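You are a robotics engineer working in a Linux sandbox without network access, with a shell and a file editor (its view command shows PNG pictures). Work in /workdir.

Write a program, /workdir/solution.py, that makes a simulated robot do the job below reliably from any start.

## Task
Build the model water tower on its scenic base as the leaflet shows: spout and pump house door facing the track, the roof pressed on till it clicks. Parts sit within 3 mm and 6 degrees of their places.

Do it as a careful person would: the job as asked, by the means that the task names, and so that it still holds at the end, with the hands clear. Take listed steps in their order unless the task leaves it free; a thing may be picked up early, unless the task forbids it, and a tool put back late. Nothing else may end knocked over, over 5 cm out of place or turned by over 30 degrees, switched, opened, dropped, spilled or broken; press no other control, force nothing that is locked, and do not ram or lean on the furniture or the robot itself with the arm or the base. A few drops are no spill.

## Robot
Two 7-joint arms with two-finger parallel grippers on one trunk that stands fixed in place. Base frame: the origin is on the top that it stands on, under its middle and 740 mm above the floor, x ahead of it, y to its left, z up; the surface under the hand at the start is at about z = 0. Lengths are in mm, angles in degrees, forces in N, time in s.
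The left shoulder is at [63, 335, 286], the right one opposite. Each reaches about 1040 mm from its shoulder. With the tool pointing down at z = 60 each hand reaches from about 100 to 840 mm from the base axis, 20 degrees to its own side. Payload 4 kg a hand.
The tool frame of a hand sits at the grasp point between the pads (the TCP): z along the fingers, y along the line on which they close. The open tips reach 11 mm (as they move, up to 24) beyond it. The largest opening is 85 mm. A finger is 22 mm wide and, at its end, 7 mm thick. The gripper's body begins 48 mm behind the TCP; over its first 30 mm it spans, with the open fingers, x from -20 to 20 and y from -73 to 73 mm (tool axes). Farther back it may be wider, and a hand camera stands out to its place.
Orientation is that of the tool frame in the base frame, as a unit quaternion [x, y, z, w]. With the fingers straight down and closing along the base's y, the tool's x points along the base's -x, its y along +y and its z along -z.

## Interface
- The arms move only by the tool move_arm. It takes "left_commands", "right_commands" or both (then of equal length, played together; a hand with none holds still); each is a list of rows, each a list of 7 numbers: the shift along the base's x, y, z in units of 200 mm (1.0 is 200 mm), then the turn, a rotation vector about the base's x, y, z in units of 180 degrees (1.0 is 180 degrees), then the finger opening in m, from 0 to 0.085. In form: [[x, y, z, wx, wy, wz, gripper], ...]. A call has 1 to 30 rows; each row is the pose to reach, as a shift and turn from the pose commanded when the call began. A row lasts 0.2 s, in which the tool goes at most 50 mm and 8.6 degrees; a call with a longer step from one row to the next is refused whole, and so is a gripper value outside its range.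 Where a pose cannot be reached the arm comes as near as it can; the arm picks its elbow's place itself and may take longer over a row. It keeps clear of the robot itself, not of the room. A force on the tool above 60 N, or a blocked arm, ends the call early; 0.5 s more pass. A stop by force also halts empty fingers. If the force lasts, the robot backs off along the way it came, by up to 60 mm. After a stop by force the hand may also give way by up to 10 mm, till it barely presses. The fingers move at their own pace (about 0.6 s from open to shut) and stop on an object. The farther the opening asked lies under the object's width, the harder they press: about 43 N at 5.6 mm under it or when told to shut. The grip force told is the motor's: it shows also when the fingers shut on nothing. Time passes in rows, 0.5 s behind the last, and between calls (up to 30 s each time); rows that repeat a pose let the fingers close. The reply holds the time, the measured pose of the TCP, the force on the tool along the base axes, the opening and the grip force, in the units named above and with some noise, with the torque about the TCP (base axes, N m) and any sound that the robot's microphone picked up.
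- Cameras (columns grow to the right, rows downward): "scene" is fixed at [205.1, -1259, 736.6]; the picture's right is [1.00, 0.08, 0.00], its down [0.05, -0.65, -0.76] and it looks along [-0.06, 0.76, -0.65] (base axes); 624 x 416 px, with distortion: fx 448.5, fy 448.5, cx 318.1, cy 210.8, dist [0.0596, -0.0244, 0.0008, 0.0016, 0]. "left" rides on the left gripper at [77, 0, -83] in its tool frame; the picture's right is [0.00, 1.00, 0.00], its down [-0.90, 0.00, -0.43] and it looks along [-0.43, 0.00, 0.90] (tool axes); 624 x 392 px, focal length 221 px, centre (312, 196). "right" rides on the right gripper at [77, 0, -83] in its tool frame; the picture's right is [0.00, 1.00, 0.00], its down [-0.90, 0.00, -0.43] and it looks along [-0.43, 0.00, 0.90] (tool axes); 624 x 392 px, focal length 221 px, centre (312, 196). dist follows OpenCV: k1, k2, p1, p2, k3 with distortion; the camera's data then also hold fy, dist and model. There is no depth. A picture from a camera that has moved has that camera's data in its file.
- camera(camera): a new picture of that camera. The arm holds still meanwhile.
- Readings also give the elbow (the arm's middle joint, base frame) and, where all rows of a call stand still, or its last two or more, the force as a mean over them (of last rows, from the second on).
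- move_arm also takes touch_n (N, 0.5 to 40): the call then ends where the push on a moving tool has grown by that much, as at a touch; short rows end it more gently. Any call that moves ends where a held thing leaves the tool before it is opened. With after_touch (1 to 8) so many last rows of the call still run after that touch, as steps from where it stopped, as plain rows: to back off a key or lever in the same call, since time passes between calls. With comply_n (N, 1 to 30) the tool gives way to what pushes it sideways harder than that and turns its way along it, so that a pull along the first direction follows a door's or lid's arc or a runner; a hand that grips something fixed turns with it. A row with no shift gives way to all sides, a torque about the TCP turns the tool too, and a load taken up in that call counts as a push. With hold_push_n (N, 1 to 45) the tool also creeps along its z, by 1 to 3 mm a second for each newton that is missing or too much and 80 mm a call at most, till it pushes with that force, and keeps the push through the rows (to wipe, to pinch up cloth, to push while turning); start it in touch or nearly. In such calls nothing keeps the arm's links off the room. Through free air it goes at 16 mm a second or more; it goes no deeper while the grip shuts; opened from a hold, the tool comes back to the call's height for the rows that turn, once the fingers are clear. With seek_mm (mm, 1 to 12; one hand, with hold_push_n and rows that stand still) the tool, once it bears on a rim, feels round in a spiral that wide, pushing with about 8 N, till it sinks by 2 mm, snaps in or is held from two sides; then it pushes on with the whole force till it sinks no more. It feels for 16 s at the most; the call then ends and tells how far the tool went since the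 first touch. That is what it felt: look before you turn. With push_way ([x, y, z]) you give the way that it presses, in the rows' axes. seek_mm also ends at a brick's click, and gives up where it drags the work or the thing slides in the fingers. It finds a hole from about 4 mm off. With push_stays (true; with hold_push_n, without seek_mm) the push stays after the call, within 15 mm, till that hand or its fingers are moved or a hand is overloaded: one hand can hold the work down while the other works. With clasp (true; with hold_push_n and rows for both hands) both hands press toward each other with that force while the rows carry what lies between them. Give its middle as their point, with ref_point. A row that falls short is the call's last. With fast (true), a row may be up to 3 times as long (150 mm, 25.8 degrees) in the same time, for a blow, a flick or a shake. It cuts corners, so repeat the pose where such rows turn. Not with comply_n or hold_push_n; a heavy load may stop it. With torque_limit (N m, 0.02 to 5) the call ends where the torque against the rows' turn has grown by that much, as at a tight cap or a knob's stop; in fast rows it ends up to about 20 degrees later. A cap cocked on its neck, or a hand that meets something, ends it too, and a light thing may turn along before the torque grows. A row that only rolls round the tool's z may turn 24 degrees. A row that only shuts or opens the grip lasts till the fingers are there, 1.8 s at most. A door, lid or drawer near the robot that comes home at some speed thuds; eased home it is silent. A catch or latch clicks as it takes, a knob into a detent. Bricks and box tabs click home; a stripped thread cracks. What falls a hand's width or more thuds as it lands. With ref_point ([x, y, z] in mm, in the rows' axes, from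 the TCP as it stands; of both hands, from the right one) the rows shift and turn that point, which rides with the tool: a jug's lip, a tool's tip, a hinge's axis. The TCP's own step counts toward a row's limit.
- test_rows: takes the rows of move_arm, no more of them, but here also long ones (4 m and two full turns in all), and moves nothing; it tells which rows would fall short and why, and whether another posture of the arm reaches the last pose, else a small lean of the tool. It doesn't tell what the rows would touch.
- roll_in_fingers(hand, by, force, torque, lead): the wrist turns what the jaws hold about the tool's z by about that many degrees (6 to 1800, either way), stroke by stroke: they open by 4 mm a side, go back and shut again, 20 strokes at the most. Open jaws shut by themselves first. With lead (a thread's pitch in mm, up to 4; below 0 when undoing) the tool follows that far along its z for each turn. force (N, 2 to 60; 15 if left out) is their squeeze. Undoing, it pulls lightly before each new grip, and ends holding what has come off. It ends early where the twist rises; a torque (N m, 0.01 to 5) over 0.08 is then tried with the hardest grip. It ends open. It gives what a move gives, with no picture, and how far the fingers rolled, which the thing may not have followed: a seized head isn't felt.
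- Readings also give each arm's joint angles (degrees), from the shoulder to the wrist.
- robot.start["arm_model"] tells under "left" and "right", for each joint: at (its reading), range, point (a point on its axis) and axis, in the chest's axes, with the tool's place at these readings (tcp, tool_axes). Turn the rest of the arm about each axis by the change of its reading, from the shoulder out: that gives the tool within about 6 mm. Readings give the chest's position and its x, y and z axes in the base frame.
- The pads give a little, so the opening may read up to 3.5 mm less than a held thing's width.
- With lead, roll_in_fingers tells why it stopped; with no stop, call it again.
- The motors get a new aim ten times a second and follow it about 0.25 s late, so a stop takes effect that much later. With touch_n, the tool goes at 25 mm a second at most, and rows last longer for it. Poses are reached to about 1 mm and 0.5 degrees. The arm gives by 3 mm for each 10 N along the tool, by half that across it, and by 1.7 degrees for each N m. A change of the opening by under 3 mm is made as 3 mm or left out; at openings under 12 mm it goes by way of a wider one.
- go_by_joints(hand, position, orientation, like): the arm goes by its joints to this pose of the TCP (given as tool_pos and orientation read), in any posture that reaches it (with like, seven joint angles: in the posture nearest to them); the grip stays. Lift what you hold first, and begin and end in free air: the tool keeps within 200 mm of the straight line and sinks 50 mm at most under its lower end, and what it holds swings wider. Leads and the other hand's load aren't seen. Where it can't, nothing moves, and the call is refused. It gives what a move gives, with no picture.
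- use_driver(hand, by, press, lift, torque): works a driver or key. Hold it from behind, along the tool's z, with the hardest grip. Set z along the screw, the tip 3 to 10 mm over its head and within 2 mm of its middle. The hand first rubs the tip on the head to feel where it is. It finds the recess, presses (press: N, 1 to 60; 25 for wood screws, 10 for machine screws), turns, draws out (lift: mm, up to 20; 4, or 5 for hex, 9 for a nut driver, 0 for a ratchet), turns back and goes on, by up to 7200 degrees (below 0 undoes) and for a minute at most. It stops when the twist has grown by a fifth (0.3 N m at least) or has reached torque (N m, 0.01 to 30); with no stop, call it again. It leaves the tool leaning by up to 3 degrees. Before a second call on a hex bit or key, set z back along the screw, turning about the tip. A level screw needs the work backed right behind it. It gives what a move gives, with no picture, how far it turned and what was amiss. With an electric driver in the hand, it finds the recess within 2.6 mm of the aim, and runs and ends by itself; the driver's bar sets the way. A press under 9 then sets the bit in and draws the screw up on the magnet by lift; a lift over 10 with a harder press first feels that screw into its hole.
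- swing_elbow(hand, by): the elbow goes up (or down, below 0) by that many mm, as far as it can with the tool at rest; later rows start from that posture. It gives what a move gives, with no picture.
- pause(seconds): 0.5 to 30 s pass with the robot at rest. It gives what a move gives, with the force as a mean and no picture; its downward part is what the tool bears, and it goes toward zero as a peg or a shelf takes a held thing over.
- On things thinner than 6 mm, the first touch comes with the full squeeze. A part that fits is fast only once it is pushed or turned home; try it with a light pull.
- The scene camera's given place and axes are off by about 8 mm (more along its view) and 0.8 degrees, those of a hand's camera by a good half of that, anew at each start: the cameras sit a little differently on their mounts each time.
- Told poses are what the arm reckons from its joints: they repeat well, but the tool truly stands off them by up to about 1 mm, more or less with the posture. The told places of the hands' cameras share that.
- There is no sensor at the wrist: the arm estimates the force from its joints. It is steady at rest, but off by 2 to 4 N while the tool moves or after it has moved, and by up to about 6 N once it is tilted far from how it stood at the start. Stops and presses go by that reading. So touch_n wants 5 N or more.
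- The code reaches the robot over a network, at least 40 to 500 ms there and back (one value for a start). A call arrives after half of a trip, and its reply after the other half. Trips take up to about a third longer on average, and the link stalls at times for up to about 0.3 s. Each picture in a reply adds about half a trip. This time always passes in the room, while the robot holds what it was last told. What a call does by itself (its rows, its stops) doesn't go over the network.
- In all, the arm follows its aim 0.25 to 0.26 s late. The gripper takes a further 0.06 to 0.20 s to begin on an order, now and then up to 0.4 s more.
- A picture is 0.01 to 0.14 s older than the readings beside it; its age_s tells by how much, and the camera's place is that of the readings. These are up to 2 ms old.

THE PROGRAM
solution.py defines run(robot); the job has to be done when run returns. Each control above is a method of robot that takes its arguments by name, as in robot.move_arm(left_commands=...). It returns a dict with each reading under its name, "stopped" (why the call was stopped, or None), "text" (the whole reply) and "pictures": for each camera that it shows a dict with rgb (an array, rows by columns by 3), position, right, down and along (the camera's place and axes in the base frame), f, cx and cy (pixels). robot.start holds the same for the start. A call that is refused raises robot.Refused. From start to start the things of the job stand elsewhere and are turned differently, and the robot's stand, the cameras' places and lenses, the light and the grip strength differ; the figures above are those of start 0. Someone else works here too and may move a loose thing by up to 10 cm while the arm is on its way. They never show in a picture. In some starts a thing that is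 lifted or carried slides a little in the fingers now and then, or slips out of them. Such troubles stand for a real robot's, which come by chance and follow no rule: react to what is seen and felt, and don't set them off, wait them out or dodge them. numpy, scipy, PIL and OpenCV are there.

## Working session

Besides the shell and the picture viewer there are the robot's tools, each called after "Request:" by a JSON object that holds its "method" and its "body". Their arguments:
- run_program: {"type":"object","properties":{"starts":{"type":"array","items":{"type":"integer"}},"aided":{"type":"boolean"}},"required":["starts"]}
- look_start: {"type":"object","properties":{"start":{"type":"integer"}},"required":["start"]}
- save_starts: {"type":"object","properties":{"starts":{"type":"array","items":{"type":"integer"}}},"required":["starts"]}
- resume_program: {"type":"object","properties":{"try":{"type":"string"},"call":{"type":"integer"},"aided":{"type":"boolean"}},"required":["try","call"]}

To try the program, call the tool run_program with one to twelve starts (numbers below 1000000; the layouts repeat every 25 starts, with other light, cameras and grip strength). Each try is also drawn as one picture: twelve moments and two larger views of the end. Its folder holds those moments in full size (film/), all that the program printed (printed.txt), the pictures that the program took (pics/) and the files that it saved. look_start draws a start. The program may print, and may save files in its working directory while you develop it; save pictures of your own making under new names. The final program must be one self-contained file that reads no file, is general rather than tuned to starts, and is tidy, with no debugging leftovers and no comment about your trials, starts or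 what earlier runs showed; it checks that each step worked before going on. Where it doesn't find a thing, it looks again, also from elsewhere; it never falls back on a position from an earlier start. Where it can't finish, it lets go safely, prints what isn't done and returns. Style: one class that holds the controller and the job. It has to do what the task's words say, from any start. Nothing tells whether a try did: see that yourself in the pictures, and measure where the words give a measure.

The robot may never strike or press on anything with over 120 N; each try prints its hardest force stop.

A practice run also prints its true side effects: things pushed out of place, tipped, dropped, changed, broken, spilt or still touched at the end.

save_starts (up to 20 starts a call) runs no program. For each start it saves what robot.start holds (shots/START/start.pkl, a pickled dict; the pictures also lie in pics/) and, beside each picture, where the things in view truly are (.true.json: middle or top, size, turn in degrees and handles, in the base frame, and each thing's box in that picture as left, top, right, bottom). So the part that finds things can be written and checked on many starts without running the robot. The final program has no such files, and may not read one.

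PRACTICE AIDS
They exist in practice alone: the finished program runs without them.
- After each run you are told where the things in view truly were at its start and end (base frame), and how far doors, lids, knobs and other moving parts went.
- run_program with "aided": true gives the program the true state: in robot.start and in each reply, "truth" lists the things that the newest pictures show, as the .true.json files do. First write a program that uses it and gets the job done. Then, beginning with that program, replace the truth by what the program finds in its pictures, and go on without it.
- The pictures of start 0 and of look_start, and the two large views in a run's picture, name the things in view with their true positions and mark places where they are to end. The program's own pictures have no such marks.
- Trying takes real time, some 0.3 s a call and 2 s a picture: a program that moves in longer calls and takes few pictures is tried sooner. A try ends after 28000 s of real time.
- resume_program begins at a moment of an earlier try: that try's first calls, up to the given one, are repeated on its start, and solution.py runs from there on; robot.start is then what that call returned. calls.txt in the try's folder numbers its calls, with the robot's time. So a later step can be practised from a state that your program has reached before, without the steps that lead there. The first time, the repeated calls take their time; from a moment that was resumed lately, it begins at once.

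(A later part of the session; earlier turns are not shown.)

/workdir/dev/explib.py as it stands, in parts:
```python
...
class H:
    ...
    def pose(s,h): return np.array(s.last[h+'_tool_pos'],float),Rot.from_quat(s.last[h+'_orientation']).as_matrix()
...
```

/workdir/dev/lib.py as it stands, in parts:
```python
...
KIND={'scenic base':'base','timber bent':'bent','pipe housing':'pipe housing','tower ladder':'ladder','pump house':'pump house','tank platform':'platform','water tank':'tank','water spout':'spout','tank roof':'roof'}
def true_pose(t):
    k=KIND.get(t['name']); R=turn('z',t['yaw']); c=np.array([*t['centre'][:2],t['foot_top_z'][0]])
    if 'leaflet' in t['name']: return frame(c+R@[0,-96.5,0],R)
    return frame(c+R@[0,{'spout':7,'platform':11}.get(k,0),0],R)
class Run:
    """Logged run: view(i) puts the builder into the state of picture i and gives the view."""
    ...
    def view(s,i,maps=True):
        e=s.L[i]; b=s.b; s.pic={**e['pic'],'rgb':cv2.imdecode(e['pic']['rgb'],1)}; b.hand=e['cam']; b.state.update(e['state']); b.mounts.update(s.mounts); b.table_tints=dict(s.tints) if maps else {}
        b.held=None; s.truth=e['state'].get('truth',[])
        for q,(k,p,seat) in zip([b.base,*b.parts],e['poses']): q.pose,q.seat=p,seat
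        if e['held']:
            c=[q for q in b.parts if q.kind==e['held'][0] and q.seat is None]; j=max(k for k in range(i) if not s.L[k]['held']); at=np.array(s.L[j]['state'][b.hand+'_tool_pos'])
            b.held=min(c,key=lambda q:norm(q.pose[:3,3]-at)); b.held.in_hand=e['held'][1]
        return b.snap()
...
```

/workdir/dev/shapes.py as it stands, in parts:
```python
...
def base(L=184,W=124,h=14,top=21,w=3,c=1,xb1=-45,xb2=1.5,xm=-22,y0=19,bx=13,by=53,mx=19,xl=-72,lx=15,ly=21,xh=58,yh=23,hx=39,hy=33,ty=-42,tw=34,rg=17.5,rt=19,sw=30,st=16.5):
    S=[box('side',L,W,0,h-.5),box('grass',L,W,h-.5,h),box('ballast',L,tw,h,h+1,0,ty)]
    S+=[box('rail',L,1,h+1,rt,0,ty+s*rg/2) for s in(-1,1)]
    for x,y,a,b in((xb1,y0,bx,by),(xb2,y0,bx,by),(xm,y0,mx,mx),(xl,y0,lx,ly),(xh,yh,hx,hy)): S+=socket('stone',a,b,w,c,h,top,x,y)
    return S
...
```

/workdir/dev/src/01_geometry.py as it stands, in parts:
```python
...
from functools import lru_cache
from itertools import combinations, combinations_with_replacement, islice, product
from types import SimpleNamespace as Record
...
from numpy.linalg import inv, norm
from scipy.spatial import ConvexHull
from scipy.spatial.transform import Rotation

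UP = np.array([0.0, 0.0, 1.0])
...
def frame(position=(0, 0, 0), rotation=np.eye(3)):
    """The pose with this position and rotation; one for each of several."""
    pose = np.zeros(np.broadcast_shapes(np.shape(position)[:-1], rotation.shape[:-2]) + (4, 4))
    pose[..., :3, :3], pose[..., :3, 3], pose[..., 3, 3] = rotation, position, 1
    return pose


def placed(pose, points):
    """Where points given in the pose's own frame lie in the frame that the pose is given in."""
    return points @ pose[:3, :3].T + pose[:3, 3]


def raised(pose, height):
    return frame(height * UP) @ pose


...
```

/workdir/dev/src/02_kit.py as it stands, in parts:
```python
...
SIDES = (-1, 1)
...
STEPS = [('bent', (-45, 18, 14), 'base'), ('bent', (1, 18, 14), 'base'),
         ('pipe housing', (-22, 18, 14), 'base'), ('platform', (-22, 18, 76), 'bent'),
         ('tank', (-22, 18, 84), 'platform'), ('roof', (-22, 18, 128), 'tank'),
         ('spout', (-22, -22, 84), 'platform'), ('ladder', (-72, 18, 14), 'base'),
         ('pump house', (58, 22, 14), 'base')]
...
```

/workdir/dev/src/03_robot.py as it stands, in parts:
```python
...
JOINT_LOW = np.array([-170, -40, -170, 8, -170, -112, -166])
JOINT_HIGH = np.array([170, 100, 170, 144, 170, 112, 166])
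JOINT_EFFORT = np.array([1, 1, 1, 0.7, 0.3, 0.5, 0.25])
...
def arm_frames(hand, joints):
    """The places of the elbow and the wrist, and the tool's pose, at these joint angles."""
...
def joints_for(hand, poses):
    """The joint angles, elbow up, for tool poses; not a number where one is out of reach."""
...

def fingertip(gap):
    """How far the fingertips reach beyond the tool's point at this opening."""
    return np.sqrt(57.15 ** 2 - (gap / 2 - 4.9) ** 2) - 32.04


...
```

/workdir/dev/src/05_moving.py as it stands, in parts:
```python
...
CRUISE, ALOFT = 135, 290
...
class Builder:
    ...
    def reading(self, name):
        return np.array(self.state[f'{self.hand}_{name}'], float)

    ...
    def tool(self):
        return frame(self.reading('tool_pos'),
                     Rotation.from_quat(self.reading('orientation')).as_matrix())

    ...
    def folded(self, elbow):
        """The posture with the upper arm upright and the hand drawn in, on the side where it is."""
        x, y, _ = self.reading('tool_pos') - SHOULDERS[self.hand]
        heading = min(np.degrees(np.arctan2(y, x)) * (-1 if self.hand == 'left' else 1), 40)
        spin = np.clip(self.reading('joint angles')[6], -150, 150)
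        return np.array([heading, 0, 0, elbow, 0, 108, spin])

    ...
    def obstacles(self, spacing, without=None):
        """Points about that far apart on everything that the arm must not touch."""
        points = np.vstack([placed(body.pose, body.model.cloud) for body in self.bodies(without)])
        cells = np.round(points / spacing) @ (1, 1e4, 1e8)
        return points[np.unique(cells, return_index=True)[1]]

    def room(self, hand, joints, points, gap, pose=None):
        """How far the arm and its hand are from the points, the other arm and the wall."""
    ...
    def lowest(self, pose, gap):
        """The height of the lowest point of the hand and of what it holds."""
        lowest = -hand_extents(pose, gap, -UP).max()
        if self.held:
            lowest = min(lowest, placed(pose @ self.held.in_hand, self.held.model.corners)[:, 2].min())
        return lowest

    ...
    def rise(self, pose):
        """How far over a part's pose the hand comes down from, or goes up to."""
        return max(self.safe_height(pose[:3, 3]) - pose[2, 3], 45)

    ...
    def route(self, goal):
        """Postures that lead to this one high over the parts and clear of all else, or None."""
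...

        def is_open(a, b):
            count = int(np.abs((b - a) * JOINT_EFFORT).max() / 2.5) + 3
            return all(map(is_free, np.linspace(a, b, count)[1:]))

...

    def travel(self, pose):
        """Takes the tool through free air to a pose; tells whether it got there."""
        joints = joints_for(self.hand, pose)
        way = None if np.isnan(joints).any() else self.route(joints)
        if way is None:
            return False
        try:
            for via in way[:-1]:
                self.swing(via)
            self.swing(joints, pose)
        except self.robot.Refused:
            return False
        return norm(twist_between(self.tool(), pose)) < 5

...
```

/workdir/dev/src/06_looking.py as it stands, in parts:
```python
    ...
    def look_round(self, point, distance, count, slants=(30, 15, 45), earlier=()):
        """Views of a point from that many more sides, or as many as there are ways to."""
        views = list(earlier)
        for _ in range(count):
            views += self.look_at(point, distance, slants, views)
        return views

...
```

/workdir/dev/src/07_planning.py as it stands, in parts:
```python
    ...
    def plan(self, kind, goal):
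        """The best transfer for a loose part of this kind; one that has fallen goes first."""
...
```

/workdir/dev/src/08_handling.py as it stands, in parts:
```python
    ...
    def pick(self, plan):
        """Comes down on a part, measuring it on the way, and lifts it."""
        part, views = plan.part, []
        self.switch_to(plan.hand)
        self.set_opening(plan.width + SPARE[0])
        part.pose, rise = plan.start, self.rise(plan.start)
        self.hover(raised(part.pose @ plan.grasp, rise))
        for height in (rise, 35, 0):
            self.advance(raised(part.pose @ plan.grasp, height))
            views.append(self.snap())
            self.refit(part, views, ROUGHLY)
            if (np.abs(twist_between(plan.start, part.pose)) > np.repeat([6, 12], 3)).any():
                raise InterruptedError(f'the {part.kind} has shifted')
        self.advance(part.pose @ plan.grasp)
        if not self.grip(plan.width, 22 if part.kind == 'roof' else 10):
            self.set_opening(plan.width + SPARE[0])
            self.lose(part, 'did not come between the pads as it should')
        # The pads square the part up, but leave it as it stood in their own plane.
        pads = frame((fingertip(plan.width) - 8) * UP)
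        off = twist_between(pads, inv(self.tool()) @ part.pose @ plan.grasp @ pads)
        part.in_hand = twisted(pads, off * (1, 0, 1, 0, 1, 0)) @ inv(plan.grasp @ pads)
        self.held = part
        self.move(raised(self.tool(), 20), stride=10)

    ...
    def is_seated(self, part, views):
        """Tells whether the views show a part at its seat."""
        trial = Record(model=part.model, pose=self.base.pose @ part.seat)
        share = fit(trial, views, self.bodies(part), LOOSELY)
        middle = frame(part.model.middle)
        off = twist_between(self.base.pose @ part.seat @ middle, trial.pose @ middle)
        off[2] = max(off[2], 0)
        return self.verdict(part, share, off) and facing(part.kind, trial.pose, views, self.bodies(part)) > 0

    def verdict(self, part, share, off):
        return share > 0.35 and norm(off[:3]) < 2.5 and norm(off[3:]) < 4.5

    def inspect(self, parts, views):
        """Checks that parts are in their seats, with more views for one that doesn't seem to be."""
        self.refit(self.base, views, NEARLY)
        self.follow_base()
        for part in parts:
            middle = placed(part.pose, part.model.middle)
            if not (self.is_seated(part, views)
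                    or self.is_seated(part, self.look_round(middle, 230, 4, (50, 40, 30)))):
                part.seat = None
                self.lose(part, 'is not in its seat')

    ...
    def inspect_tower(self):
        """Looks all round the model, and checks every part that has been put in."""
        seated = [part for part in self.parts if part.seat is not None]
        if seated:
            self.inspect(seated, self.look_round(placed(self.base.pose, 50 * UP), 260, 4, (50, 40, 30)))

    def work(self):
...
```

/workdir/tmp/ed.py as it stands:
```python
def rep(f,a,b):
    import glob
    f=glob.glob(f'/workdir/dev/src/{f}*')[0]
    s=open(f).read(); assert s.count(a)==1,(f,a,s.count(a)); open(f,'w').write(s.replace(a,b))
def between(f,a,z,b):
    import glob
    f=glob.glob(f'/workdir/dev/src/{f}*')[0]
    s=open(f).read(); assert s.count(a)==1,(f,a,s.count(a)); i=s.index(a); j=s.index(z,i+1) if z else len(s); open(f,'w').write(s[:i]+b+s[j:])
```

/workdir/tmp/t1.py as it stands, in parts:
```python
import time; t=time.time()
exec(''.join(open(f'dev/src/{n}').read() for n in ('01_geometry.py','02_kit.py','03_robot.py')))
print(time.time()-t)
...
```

```bash
cd /workdir && python3 tmp/rep.py 025 | cut -c1-130 | grep -v " end cpu"; tail -22 runs/025_start69/log.txt | grep -v seated | cut -c1-230 | head -14; grep -B3 -A1 "REFUSED" runs/025_start27/log.txt | cut -c1-200; grep ladder runs/025_start23/log.txt | head -12 | cut -c1-110
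```

```text
== 025_start16
   333 p100 refit ladder 0.6 [-0.7 -0.2 0. 0. -0. -7.5]
== 025_start23
   108 p40 fit_upright spout 0.19 [73.5 186.7 25.] up [-0. -0. 1.] [-0.4 0.5 0. 0. 0. 179.5]
   237 p76 home platform False [0.7 -0.4 5.4 0. -0.4 -0.1] F [0.3 -1.1 2.3]
   352 p105 refit ladder 0.54 [-2. 0.8 0. -0. 0. -13.8]
   361 p109 seated spout False 0.58 [2.4 -0.6 0.5 0. 0.5 1.3] true [-3. 0.7 -0. -0.1 -0.1 0.3]
   369 p113 seated spout True 0.58 [2.1 -0.8 0.1 -0.3 1.3 1.6] true [-3. 0.7 -0. -0.1 -0.1 0.3]
   385 p120 seated spout True 0.57 [2.2 -0.8 0.1 -0.3 0.3 1.4] true [-2.8 0.6 0.3 -0.1 -0.1 0.3]
== 025_start24
   119 p42 fit_upright ladder 0.08 [472.9 -503.2 59.] up [-0. 0. 1.] [326.9 111.8 -0. 0. 0. -55.4]
== 025_start26
   366 p108 LOSE pump house is no longer where it was [56.2 28. 0. 0. 0. 3.9]
   382 p115 fit_lying pump house 0.35 [210.6 85.8 26.] up [0. -0. 1.] [-0.4 -0.2 0. -0. 0. -0.]
== 025_start27
   250 p80 seated bent False 0.48 [0.8 1.8 1.6 -0.2 -0.9 1.] true [0.6 -1.1 -0.1 0. -0.1 -0.1]
== 025_start28
== 025_start31
   251 p79 # move_arm stopped in row 15 (right hand): the held thing left the tool; the commanded pose is now the measured one thu
   251 p79 LOSE tank slipped out of the fingers [15.9 -3.9 85.2 0.2 0.1 -6.5]
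   267 p86 fit_lying tank 0.49 [157.1 134.4 25.] up [0. 0. 1.] [0.1 0.4 0. 0. -0. -6.7]
   402 p123 facing pump house 0.24 1
== 025_start33
   175 p56 home bent False [-0.1 -0.4 5.2 -0.1 -0.1 0.1] F [0.9 0.7 -2.2]
   369 p105 home ladder False [-0.3 0. 5. 0.2 0.1 -0.2] F [0.8 2.4 2.3]
== 025_start34
== 025_start38
   116 p42 fit_upright ladder 0.07 [400. 115.2 59.] up [0. -0. 1.] [180. -127.8 -0. 0. 0. -78.8]
   149 p52 home bent False [0.8 0.2 4.1 -0.1 0.2 0.1] F [-2.6 -1.1 11.8]
   221 p73 LOSE platform is no longer where it was [42.5 -68.4 0. 0. -0. 5.2]
   237 p80 fit_lying platform 0.38 [267.9 697.5 7.5] up [-0. -0. 1.] [0.9 0.5 0. 0. -0. -0.3]
   387 p122 home ladder False [-0.9 0.5 5.4 -0.1 -0.3 -0.1] F [-0.2 -0.8 3.8]
== 025_start47
   144 p50 seated bent True 0.54 [-0.9 1.3 0. 1.9 0.5 -0.3] true [0.5 -2.6 -0.3 -0. -0.2 0.6]
== 025_start69
   117 p42 fit_upright ladder 0.04 [385.1 106.1 59.] up [0. -0. 1.] [245.1 -149.9 -0. 0. 0. 74.9]
66 p22 fit_upright platform 0.44 [225.1 583.5 7.5] up [0. 0. 1.] [0. 1.4 -0. -0. 0. -0.7]
78 p26 fit_upright roof 0.33 [120.5 111.6 16.] up [-0. -0. 1.] [0.5 -0.4 0. -0. -0. -7.3]
89 p30 fit_upright bent 0.27 [400. 503.9 34.] up [-0. 0. 1.] [1. 0.9 0. 0. 0. -0.2]
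97 p34 fit_upright bent 0.26 [488.4 407. 34.] up [-0. -0. 1.] [0.4 0. 0. 0. -0. 0.1]
105 p38 fit_upright spout 0.26 [286.2 519.2 25.] up [-0. 0. 1.] [0.2 0.2 0. -0. 0. -0.2]
105 p38 facing spout 1.9 4
117 p42 fit_upright ladder 0.04 [385.1 106.1 59.] up [0. -0. 1.] [245.1 -149.9 -0. 0. 0. 74.9]
129 p46 fit_upright ladder 0.34 [140.3 255.8 59.] up [-0. -0. 1.] [0.3 -0.2 -0. 0. 0. -6.4]
129 p46 survey [([438.0, 218.0], -124)] cpu 43 t 296.1
129 p46 PLAN bent left 52 cost 1 [0. 0. 68.1] slants [0, 0] to [326.6 285.9 13.7]
130 p46 PLAN bent left 52 cost 1 [0. 0. 68.1] slants [0, 0] to [326.6 285.9 13.7]
131 p46 PLAN bent left 52 cost 1 [0. 0. 68.1] slants [0, 0] to [326.6 285.9 13.7]
132 p46 PLAN bent left 52 cost 1 [0. 0. 68.1] slants [0, 0] to [326.6 285.9 13.7]
133 p46 PLAN bent left 52 cost 1 [0. 0. 68.1] slants [0, 0] to [326.6 285.9 13.7]
124 p46 fit_upright ladder 0.32 [211.5 233.8 59.] up [-0. -0. 1.] [-1.6 0.8 0. -0. -0. 2.9]
347 p103 PLAN ladder left 15.1 cost 5 [-3.1 0. 123.8] slants [10, 10] to [339.5 426.6 13.7]
350 p104 refit ladder 0.51 [-2.3 1.1 0. -0. 0. -6.]
352 p105 refit ladder 0.54 [-2. 0.8 0. -0. 0. -13.8]
369 p113 PLAN ladder left 15.1 cost 4 [-7.8 0. 115.8] slants [10, 10] to [338.5 426.5 14.]
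372 p114 refit ladder 0.47 [-1.6 1.1 0. -0. 0. -3.8]
374 p115 refit ladder 0.59 [-1.7 0.8 0. -0. 0. -5.1]
376 p116 refit ladder 0.57 [-1.6 0.6 0. -0. 0. -1.6]
385 p120 PLAN ladder left 15.1 cost 5 [-7.8 0. 115.8] slants [10, 10] to [338.8 426.4 14.4]
389 p121 refit ladder 0.52 [-2.6 0.7 0. 0. 0. -2.8]
391 p122 refit ladder 0.56 [-2.3 0.9 0. 0. 0. -5.8]
393 p123 refit ladder 0.59 [-1.8 0.8 0. 0. 0. 0.4]
```

```bash
cd /workdir && export OMP_NUM_THREADS=1 OPENBLAS_NUM_THREADS=1 && for f in runs/02[45]*/log.txt; do grep "PLAN ladder\|refit ladder\|load ladder" $f | head -5 | awk '{if($3=="PLAN")printf "%s: ",$6; else {s=$0; sub(/\].*/,"",s); n=split(s,a," "); printf "%s ",a[n]}} END{printf "| "}'; done; echo; grep -h calib runs/025*/log.txt | cut -d' ' -f4- ; cat > tmp/h13.py <<'E'
exec(open('dev/lib.py').read())
R=Run('025_start69'); R.view(46); b=R.b; b.cruise=CRUISE
for q in b.parts:
    if q.pose is None: q.pose=true_pose([t for t in R.truth if KIND.get(t['name'])==q.kind][0])
p=b.plan('bent',b.base.pose@frame(STEPS[0][1])); pose=raised(p.start@p.grasp,b.rise(p.start)); g=joints_for('left',pose); s=b.reading('joint angles'); b.openings['left']=65
print(s,g,b.route(g)); pts=b.obstacles(10)
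def show(a,c):
    for j in np.linspace(a,c,8):
        t=arm_frames('left',j)[2]; print('  ',t[:3,3].round(),round(b.room('left',j,pts,65)),round(b.lowest(t,65)))
di=lambda j:np.array([j[0],0,0,70,0,108,j[6]])
for a,c in ((s,di(s)),(di(s),di(g)),(di(g),g)): print('leg'); show(a,c)
E
python3 tmp/h13.py
```

```text
3.6: 35.3 35. 35. -3.6 | 15.1: -2.6 -0.8 -0.8 -0.5 | 15.1: 33. 0.5 -0.2 -0.1 | 3.6: -0.8 0.2 0.1 -0.1 | 15.1: -1.2 -1.2 -1.1 -1. | | 15.1: 0. -0.5 0. -0.6 | 15.1: -3.7 -3.3 -1.5 -1.3 | 15.1: -1.2 -1.8 -2.3 -2.6 | 15.1: 0.5 -0.9 -0.5 15.1: | 15.1: 1.3 -1.5 -0.2 15.1: | 15.1: 0.1 1.3 0.8 15.1: | 15.1: 1.8 -7.5 -2.7 -2.9 | 15.1: -6. -13.8 15.1: -3.8 | 15.1: 0.3 2.9 2. 1.7 | 15.1: -1.7 -0.8 -0.4 -0.4 | 15.1: 0.2 0.7 0.4 0.2 | 15.1: 4.4 1.5 0.4 -0.2 | 15.1: 2.2 -0.4 -0.3 0.4 | 15.1: 1.4 1.1 1.4 1.5 | 15.1: -2.2 -0.7 -0.1 0. | 15.1: -2.7 -3.6 -2. -3.6 | 15.1: 3.3 1.9 1.6 1.3 | | 
right [-5.1 -1.7 7.4 -0.3 0.6 0.1] [0.5 0.5 -0.2 0. -0. -0.7]
left [0.7 -5.4 4.6 0.7 -0.3 -0.6] [-1.4 0.4 0.6 -0. 0. 0.1]
right [6.3 1.4 -8.7 0.1 0.1 -0.4] [-1.4 0.3 -0.2 -0.1 -0.1 0.2]
right [2.5 2. 5. 0.4 0. -0.2] [-0.2 0.1 -0.3 -0. -0. 0.9]
left [0.4 4.1 3. 0.2 -0.2 -0.3] [-1. 0.6 -0.8 0. -0.1 0.7]
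left [-1.1 -0.7 5.4 -0.2 0.2 0.3] [-0.8 -0.3 -0.1 0. -0. -0.3]
right [3.1 -3. -2.1 -0. -0.6 0.2] [-1. -0.6 0. 0. 0. 0.1]
left [0. 3.5 -4.9 -0.4 0.3 -0.1] [-0.6 -0.1 -0.2 0.1 0. 0.]
right [0.6 -7.3 2.7 0. 0. 0.1] [-0.3 -0.2 -0.3 -0. -0. -0.3]
right [-4.9 -2.4 7.2 0. 0. -0.1] [-0.3 0.3 -0.4 -0. -0. -0.4]
right [-2.3 -2.7 0.8 0.4 0. -0.4] [0.5 0.6 -0.3 0. -0. 0.4]
right [-0.2 -1.9 2.2 0.2 0.4 0.5] [0.9 0.5 -0.3 0. -0. -0.]
left [1.7 0.3 -6.3 0.2 -0.2 -0.3] [1. 1.2 0.1 0.1 -0.1 0.1]
left [0. 3.9 -3. -0.2 0.1 0.7] [0.1 -0.1 -0.5 0. -0. -0.1]
left [-0.9 1.8 9.8 0.9 -0.2 -0.4] [0. -1.4 -0.5 -0. -0. 0.4]
left [-6.4 2. 11.4 -0.4 -0.1 0.1] [0.7 0.4 -0.3 -0. 0. -0.4]
[107.2   2.1 -20.1 123.9  12.   82.4  17.9] [-10.2  23.1   0.   97.6  -0.   59.3 116.1] None
leg
   [ 34. 191. 254.] 30 233
   [ 11. 161. 280.] 19 259
   [ -7. 133. 311.] 1 289
   [-20. 106. 345.] -8 323
   [-29.  83. 382.] -8 361
   [-33.  63. 422.] -8 402
   [-33.  48. 463.] -5 444
   [-31.  37. 505.] 19 486
leg
   [-31.  37. 505.] 19 486
   [ 58.  24. 505.] 30 486
   [146.  36. 505.] 30 486
   [227.  73. 505.] 30 485
   [294. 133. 505.] 30 485
   [341. 209. 505.] 30 485
   [364. 295. 505.] 30 485
   [361. 384. 505.] 30 485
leg
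   [361. 384. 505.] 30 485
   [395. 390. 466.] 30 447
   [423. 395. 425.] 30 406
   [446. 399. 381.] 30 363
   [465. 403. 337.] 30 318
   [478. 405. 292.] 30 274
   [486. 406. 247.] 30 229
   [488. 407. 203.] 30 185
```

```bash
cd /workdir && python3 - <<'E'
import glob,re,numpy as np
rows=[]
for f in glob.glob('runs/02[1-5]*/log.txt'):
    for l in open(f):
        if ' seated ' in l:
            m=re.findall(r'\[([-\d. ]+)\]',l); off=np.array(m[0].split(),float); tr=np.array(m[1].split(),float) if len(m)>1 else np.zeros(6); w=l.split(' [')[0].split()
            bad=abs(tr[2])>1.5 or 'TILT' in l and int(l.split()[-1])>3
            rows.append((w[3],float(w[-1]),np.hypot(*off[:2]),off[2],np.linalg.norm(off[3:]),bad))
            if bad: print('BAD',f[5:16],l.strip()[:130])
for k in sorted({r[0] for r in rows}):
    a=np.array([r[1:5] for r in rows if r[0]==k and not r[5]]); print(k,len(a),'share min',a[:,0].min(),'xy',np.sort(a[:,1])[-3:].round(1),'z',np.sort(a[:,2])[-3:],'rot',np.sort(a[:,3])[-3:].round(1))
E
grep -n "PLAN" runs/025_start27/log.txt | cut -c1-120 | sed -n 3,7p
```

```text
bent 206 share min 0.4 xy [1.7 1.8 2. ] z [1.6 1.6 2.4] rot [3.2 3.3 3.6]
ladder 65 share min 0.54 xy [0.9 1.2 1.3] z [1.3 1.5 1.6] rot [3.  3.1 3.6]
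pipe 94 share min 0.4 xy [1.9 1.9 2. ] z [0.5 0.6 1.5] rot [3.7 4.  4. ]
platform 90 share min 0.55 xy [1.4 1.7 1.8] z [0.7 0.8 0.8] rot [1.  1.1 1.1]
pump 54 share min 0.49 xy [0.9 1.  1.5] z [0.8 0.9 1.7] rot [1.2 1.4 1.7]
roof 85 share min 0.58 xy [2.  2.  2.2] z [1.2 1.3 1.6] rot [1.7 1.8 2.1]
spout 75 share min 0.47 xy [2.2 2.3 2.5] z [0.8 0.8 0.9] rot [2.4 2.5 2.8]
tank 86 share min 0.53 xy [1.8 2.  2.1] z [0.6 1.2 1.7] rot [2.2 2.5 2.9]
42:169 p58 PLAN pipe housing right 18 cost 6 [-2.6 0. 66.7] slants [10, 10] to [179.3 -498.9 13.8]
56:198 p66 PLAN platform left 58 cost 19 [0. 10.9 23.9] slants [30, 30] to [179.2 -498.9 75.7]
68:259 p84 PLAN platform right 58 cost 15 [-0. -6.9 23.9] slants [20, 20] to [179.9 -499.5 75.9]
82:295 p92 PLAN tank right 54.6 cost 1 [-1.1 0. 42.4] slants [10, 10] to [179.2 -498.7 83.7]
96:324 p100 PLAN roof right 13.2 cost 1 [0. 0. 43.1] slants [0, 0] to [179.3 -498.8 127.6]
```

```bash
cd /workdir && export OMP_NUM_THREADS=1 OPENBLAS_NUM_THREADS=1 && cat > tmp/e.py <<'E'
exec(open('tmp/ed.py').read())
rep('01_geometry','islice, product','islice, pairwise, product')
rep('01_geometry','from scipy.spatial import ConvexHull\n','from scipy.sparse.csgraph import dijkstra\nfrom scipy.spatial import ConvexHull\n')
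rep('03_robot','''def fingertip(gap):''','''def waypoints(start, goal):
    """Two postures, and others to pass between them: with one joint moved, or the arm drawn in."""
    sidesteps = 25 * np.eye(7)[[0, 1, 3, 5]]
    aside = [end + side * step for end in (start, goal) for step in sidesteps for side in SIDES]
    inward = [joints + share * (np.array([joints[0], 0, 0, 70, 0, 108, joints[6]]) - joints)
              for joints in (start, (start + goal) / 2, goal) for share in (0.15, 0.3, 0.5, 0.75, 1)]
    return np.array([start, goal, *np.clip(aside + inward, JOINT_LOW + 2, JOINT_HIGH - 2)])


def fingertip(gap):''')
between('05_moving','        def is_open(a, b):','    def travel(','''        nodes = waypoints(start, goal)
        lengths = np.abs((nodes[:, None] - nodes) * JOINT_EFFORT).max(2) + 15

        @lru_cache(maxsize=None)
        def is_open(a, b):
            return all(map(is_free, np.linspace(nodes[b], nodes[a], int(lengths[a, b] / 2.5))[:-1]))

        while True:
            way, onward = [0], dijkstra(lengths, indices=1, return_predecessors=True)[1]
            if onward[0] < 0:
                return None
            while way[-1] != 1:
                way.append(onward[way[-1]])
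            blocked = next((leg for leg in pairwise(way) if not is_open(*leg)), None)
            if not blocked:
                return list(nodes[way[1:]])
            lengths[blocked] = lengths[blocked[::-1]] = np.inf

''')
rep('08_handling',"np.repeat([6, 12], 3)","np.repeat([6, 15], 3)")
rep('08_handling',"""        off[2] = max(off[2], 0)
""","")
rep('08_handling',"share > 0.35 and norm(off[:3]) < 2.5 and norm(off[3:]) < 4.5","share > 0.33 and norm(off[:2]) < 3.3 and off[2] < 2.5 and norm(off[3:]) < 5")
rep('08_handling',"self.look_round(middle, 230, 4, (50, 40, 30))","self.look_round(middle, 230, 4, (50, 40, 30), views[-1:])")
rep('08_handling','''        seated = [part for part in self.parts if part.seat is not None]
        if seated:
            self.inspect(seated, self.look_round(placed(self.base.pose, 50 * UP), 260, 4, (50, 40, 30)))
''','''        views = self.look_round(placed(self.base.pose, 50 * UP), 260, 4, (50, 40, 30))
        if not views:
            raise InterruptedError('there is no view of the model')
        self.inspect([part for part in self.parts if part.seat is not None], views)
''')
E
python3 tmp/e.py && cat > tmp/h14.py <<'E'
exec(open('dev/lib.py').read())
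import random
for run in sys.argv[1:]:
  R=Run(run); b=R.b; b.cruise=CRUISE; idx=[i for i in range(8,len(R.L)) if not R.L[i]['held'] and R.L[i]['state'][R.L[i]['cam']+'_tool_pos'][2]>150]; random.seed(1); bad=0; ts=[]; legs=Counter()
  for k in range(60):
    i,j=random.sample(idx,2)
    if k<6 and run=='025_start69': i=46
    if R.L[i]['cam']!=R.L[j]['cam']: continue
    R.view(j,False); g=joints_for(b.hand,b.tool()); R.view(i,False); t=time.time()
    if k%2: g=b.folded(70)
    if np.isnan(g).any(): continue
    w=b.route(g); ts.append(time.time()-t); legs[w and len(w)]+=1
  print(run,dict(legs),np.percentile(ts,[50,90,100]).round(2).tolist())
E
python3 tmp/h14.py 025_start69 025_start27 025_start31 & python3 tmp/h14.py 025_start23 025_start47 025_start34; wait
```

```text
025_start23 {1: 43, 2: 2} [0.03, 0.04, 0.13]
025_start47 {1: 57, 2: 3} [0.03, 0.04, 0.14]
025_start34 {1: 25, 2: 1} [0.03, 0.04, 0.06]
025_start69 {1: 52, 2: 8} [0.03, 0.13, 0.27]
025_start27 {1: 37, 2: 1} [0.02, 0.03, 0.12]
025_start31 {2: 4, 1: 56} [0.03, 0.04, 0.12]
```

```bash
cd /workdir && ls && ls dev dev/src && wc -l dev/src/* && cat dev/build.sh && cat dev/debug.py
```

```text
dev
pics
runs
shots
solution.py
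start0
tmp
dev:
aided.py
ba.py
build.sh
collect.py
debug.py
e1.py
e2.py
e3.py
e4.py
e5.py
e6.py
explib.py
kin0.py
lib.py
shapes.py
src
src_v1
v0.py
x1.py
x2.py
x3.py

dev/src:
01_geometry.py
02_kit.py
03_robot.py
04_vision.py
05_moving.py
06_looking.py
07_planning.py
08_handling.py
  179 dev/src/01_geometry.py
  150 dev/src/02_kit.py
  161 dev/src/03_robot.py
  482 dev/src/04_vision.py
  280 dev/src/05_moving.py
  237 dev/src/06_looking.py
   95 dev/src/07_planning.py
  200 dev/src/08_handling.py
 1784 total
#!/bin/sh
cd /workdir && cat dev/src/0*.py "$@" > solution.py && python3 -c "import ast;ast.parse(open('solution.py').read())"


import pickle, time, traceback
np.set_printoptions(precision=1,suppress=True,linewidth=200)
KIND={'scenic base':'base','timber bent':'bent','pipe housing':'pipe housing','tower ladder':'ladder','pump house':'pump house','tank platform':'platform','water tank':'tank','water spout':'spout','tank roof':'roof'}
def true_pose(t):
    k=KIND.get(t['name']); R=turn('z',t['yaw']); c=np.array([*t['centre'][:2],t['foot_top_z'][0]])
    if 'leaflet' in t['name']: return frame(c+R@[0,-96.5,0],R)
    return frame(c+R@[0,{'spout':7,'platform':11}.get(k,0),0],R)
LIMIT=3000
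class Rec:
    def __init__(s,robot): s.r=robot; s.start=robot.start; s.Refused=robot.Refused; s.log=[]; s.n=0; s.state=dict(robot.start); s.now=robot.start.get('truth',[]); s.out=open('log.txt','w'); s.t0=time.time()
    def say(s,*a): print(s.n,f'p{len(s.log)-1}',' '.join(' '.join(str(x).split()).replace('[ ','[').replace(' ]',']') for x in a),file=s.out,flush=True)
    def __getattr__(s,n):
        def f(**k):
            s.n+=1
            if time.time()-s.t0>LIMIT: raise KeyError('out of time')
            try: r=getattr(s.r,n)(**k)
            except s.Refused as e: s.say('REFUSED',n,np.round(k.get('like',0)),e); raise
            s.state.update(r); s.now=r.get('truth',s.now); b=s.b
            if n=='camera':
                p=dict(r['pictures'][k['camera']]); p['rgb']=cv2.imencode('.png',p['rgb'])[1]
                s.log.append(dict(cam=k['camera'],pic=p,n=s.n,state={a:v for a,v in s.state.items() if a not in('pictures','text')},held=b.held and (b.held.kind,b.held.in_hand),mount=b.mounts.get(k['camera']),tint=b.table_tints.get(k['camera']),poses=[(q.kind,q.pose,q.seat) for q in [b.base,*b.parts]]))
            elif r['stopped'] or r.get('heard'):
                why=r['stopped'] or ''
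                s.say('#',n,'touch' if 'changed by as' in why else why[:110],r.get('heard') or '','F',b.reading('wrist_force'))
            return r
        return f
def run(robot):
    R=Rec(robot); b=R.b=Builder(R); t0=time.process_time()
    def err(kind,pose):
        T=[t for t in R.now if KIND.get(t['name'])==kind]
        if not T or pose is None: return '-'
        t=min(T,key=lambda t:norm(true_pose(t)[:3,3]-pose[:3,3])); e=twist_between(true_pose(t),pose); per=360/SYMMETRY[kind]; e[5]=(e[5]+per/2)%per-per/2
        if t['tilt']>5: e=np.r_[placed(pose,MODELS[kind].middle)-t['centre'],np.degrees(np.arccos(np.clip(pose[2,2],-1,1)))-t['tilt']]
        return f"{e}"+(f" TILT {t['tilt']}" if t['tilt'] else '')
    def wrap(name,after,before=None):
        old=getattr(b,name)
        def f(*a,**k):
            if before: before(*a,**k)
            r=old(*a,**k); after(r,*a,**k); return r
        setattr(b,name,f)
    def spy(name):
        old=globals()[name]
        def f(kind,spot,*a):
            r=old(kind,spot,*a); R.say(name,kind,round(r[0],2),placed(r[1],MODELS[kind].middle),'up',r[1][2,:3],err(kind,r[1])); return r
        globals()[name]=f
    spy('fit_upright'); spy('fit_lying')
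    oldf=facing
    def newf(kind,pose,views,others):
        r=oldf(kind,pose,views,others)
        if r<9: R.say('facing',kind,round(r,2),len(views))
        return r
    globals()['facing']=newf
    wrap('carry',lambda r,goal:R.say('carried',(b.tool()@b.held.in_hand)[2,3].round(),'joints',b.reading('joint angles').round(),'vs',joints_for(b.hand,b.tool()).round()))
    wrap('calibrate',lambda r,*a:R.say('calib',b.hand,twist_between(CAMERA_MOUNT,b.mounts[b.hand]),err('base',b.base.pose)))
    wrap('survey',lambda r:R.say('survey',[(l.pose[:2,3].round().tolist(),round(np.degrees(np.arctan2(l.pose[1,0],l.pose[0,0])))) for l in b.leaflets],'cpu',round(time.process_time()-t0),'t',R.state['time']))
    wrap('plan',lambda p,*a:R.say('PLAN',p.part.kind,p.hand,p.width,'cost',round(p.cost),p.grasp[:3,3],'slants',[round(np.degrees(np.arccos(np.clip(-(q@p.grasp)[2,2],-1,1)))) for q in (p.start,p.end)],'to',p.end[:3,3]))
    wrap('refit',lambda r,body,views,sp:R.say('refit',body.kind,round(share_found(body,views[-1],b.bodies(body)),2),err(body.kind,body.pose)))
    wrap('refit_load',lambda r,v:R.say('load',b.held.kind,np.round(r,2),err(b.held.kind,b.tool()@b.held.in_hand),'grip',b.reading('finger_gap'),b.reading('finger_force')))
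    wrap('is_home',lambda r,part,aim:R.say('home',part.kind,r,twist_between(aim,b.tool()),'F',b.reading('wrist_force')))
    wrap('verdict',lambda r,part,share,off:R.say('seated',part.kind,r,round(share,2),off,'true',err(part.kind,b.base.pose@part.seat)))
    wrap('lose',lambda *a:0,lambda body,why:R.say('LOSE',body.kind,why,err(body.kind,body.pose)))
    wrap('withdraw',lambda *a:0)
    try: job(b,R,int(abs(robot.start["left_tool_pos"][0]*10))) if "job" in globals() else b.build()
    except Exception: print(traceback.format_exc()[-1200:])
    finally:
        R.say('end cpu',round(time.process_time()-t0),'t',R.state['time'],'real',round(time.time()-R.t0))
        pickle.dump(dict(log=R.log,start=robot.start,leaflets=[l.pose for l in b.leaflets],bare=b.bare),open('log.pkl','wb'))
```

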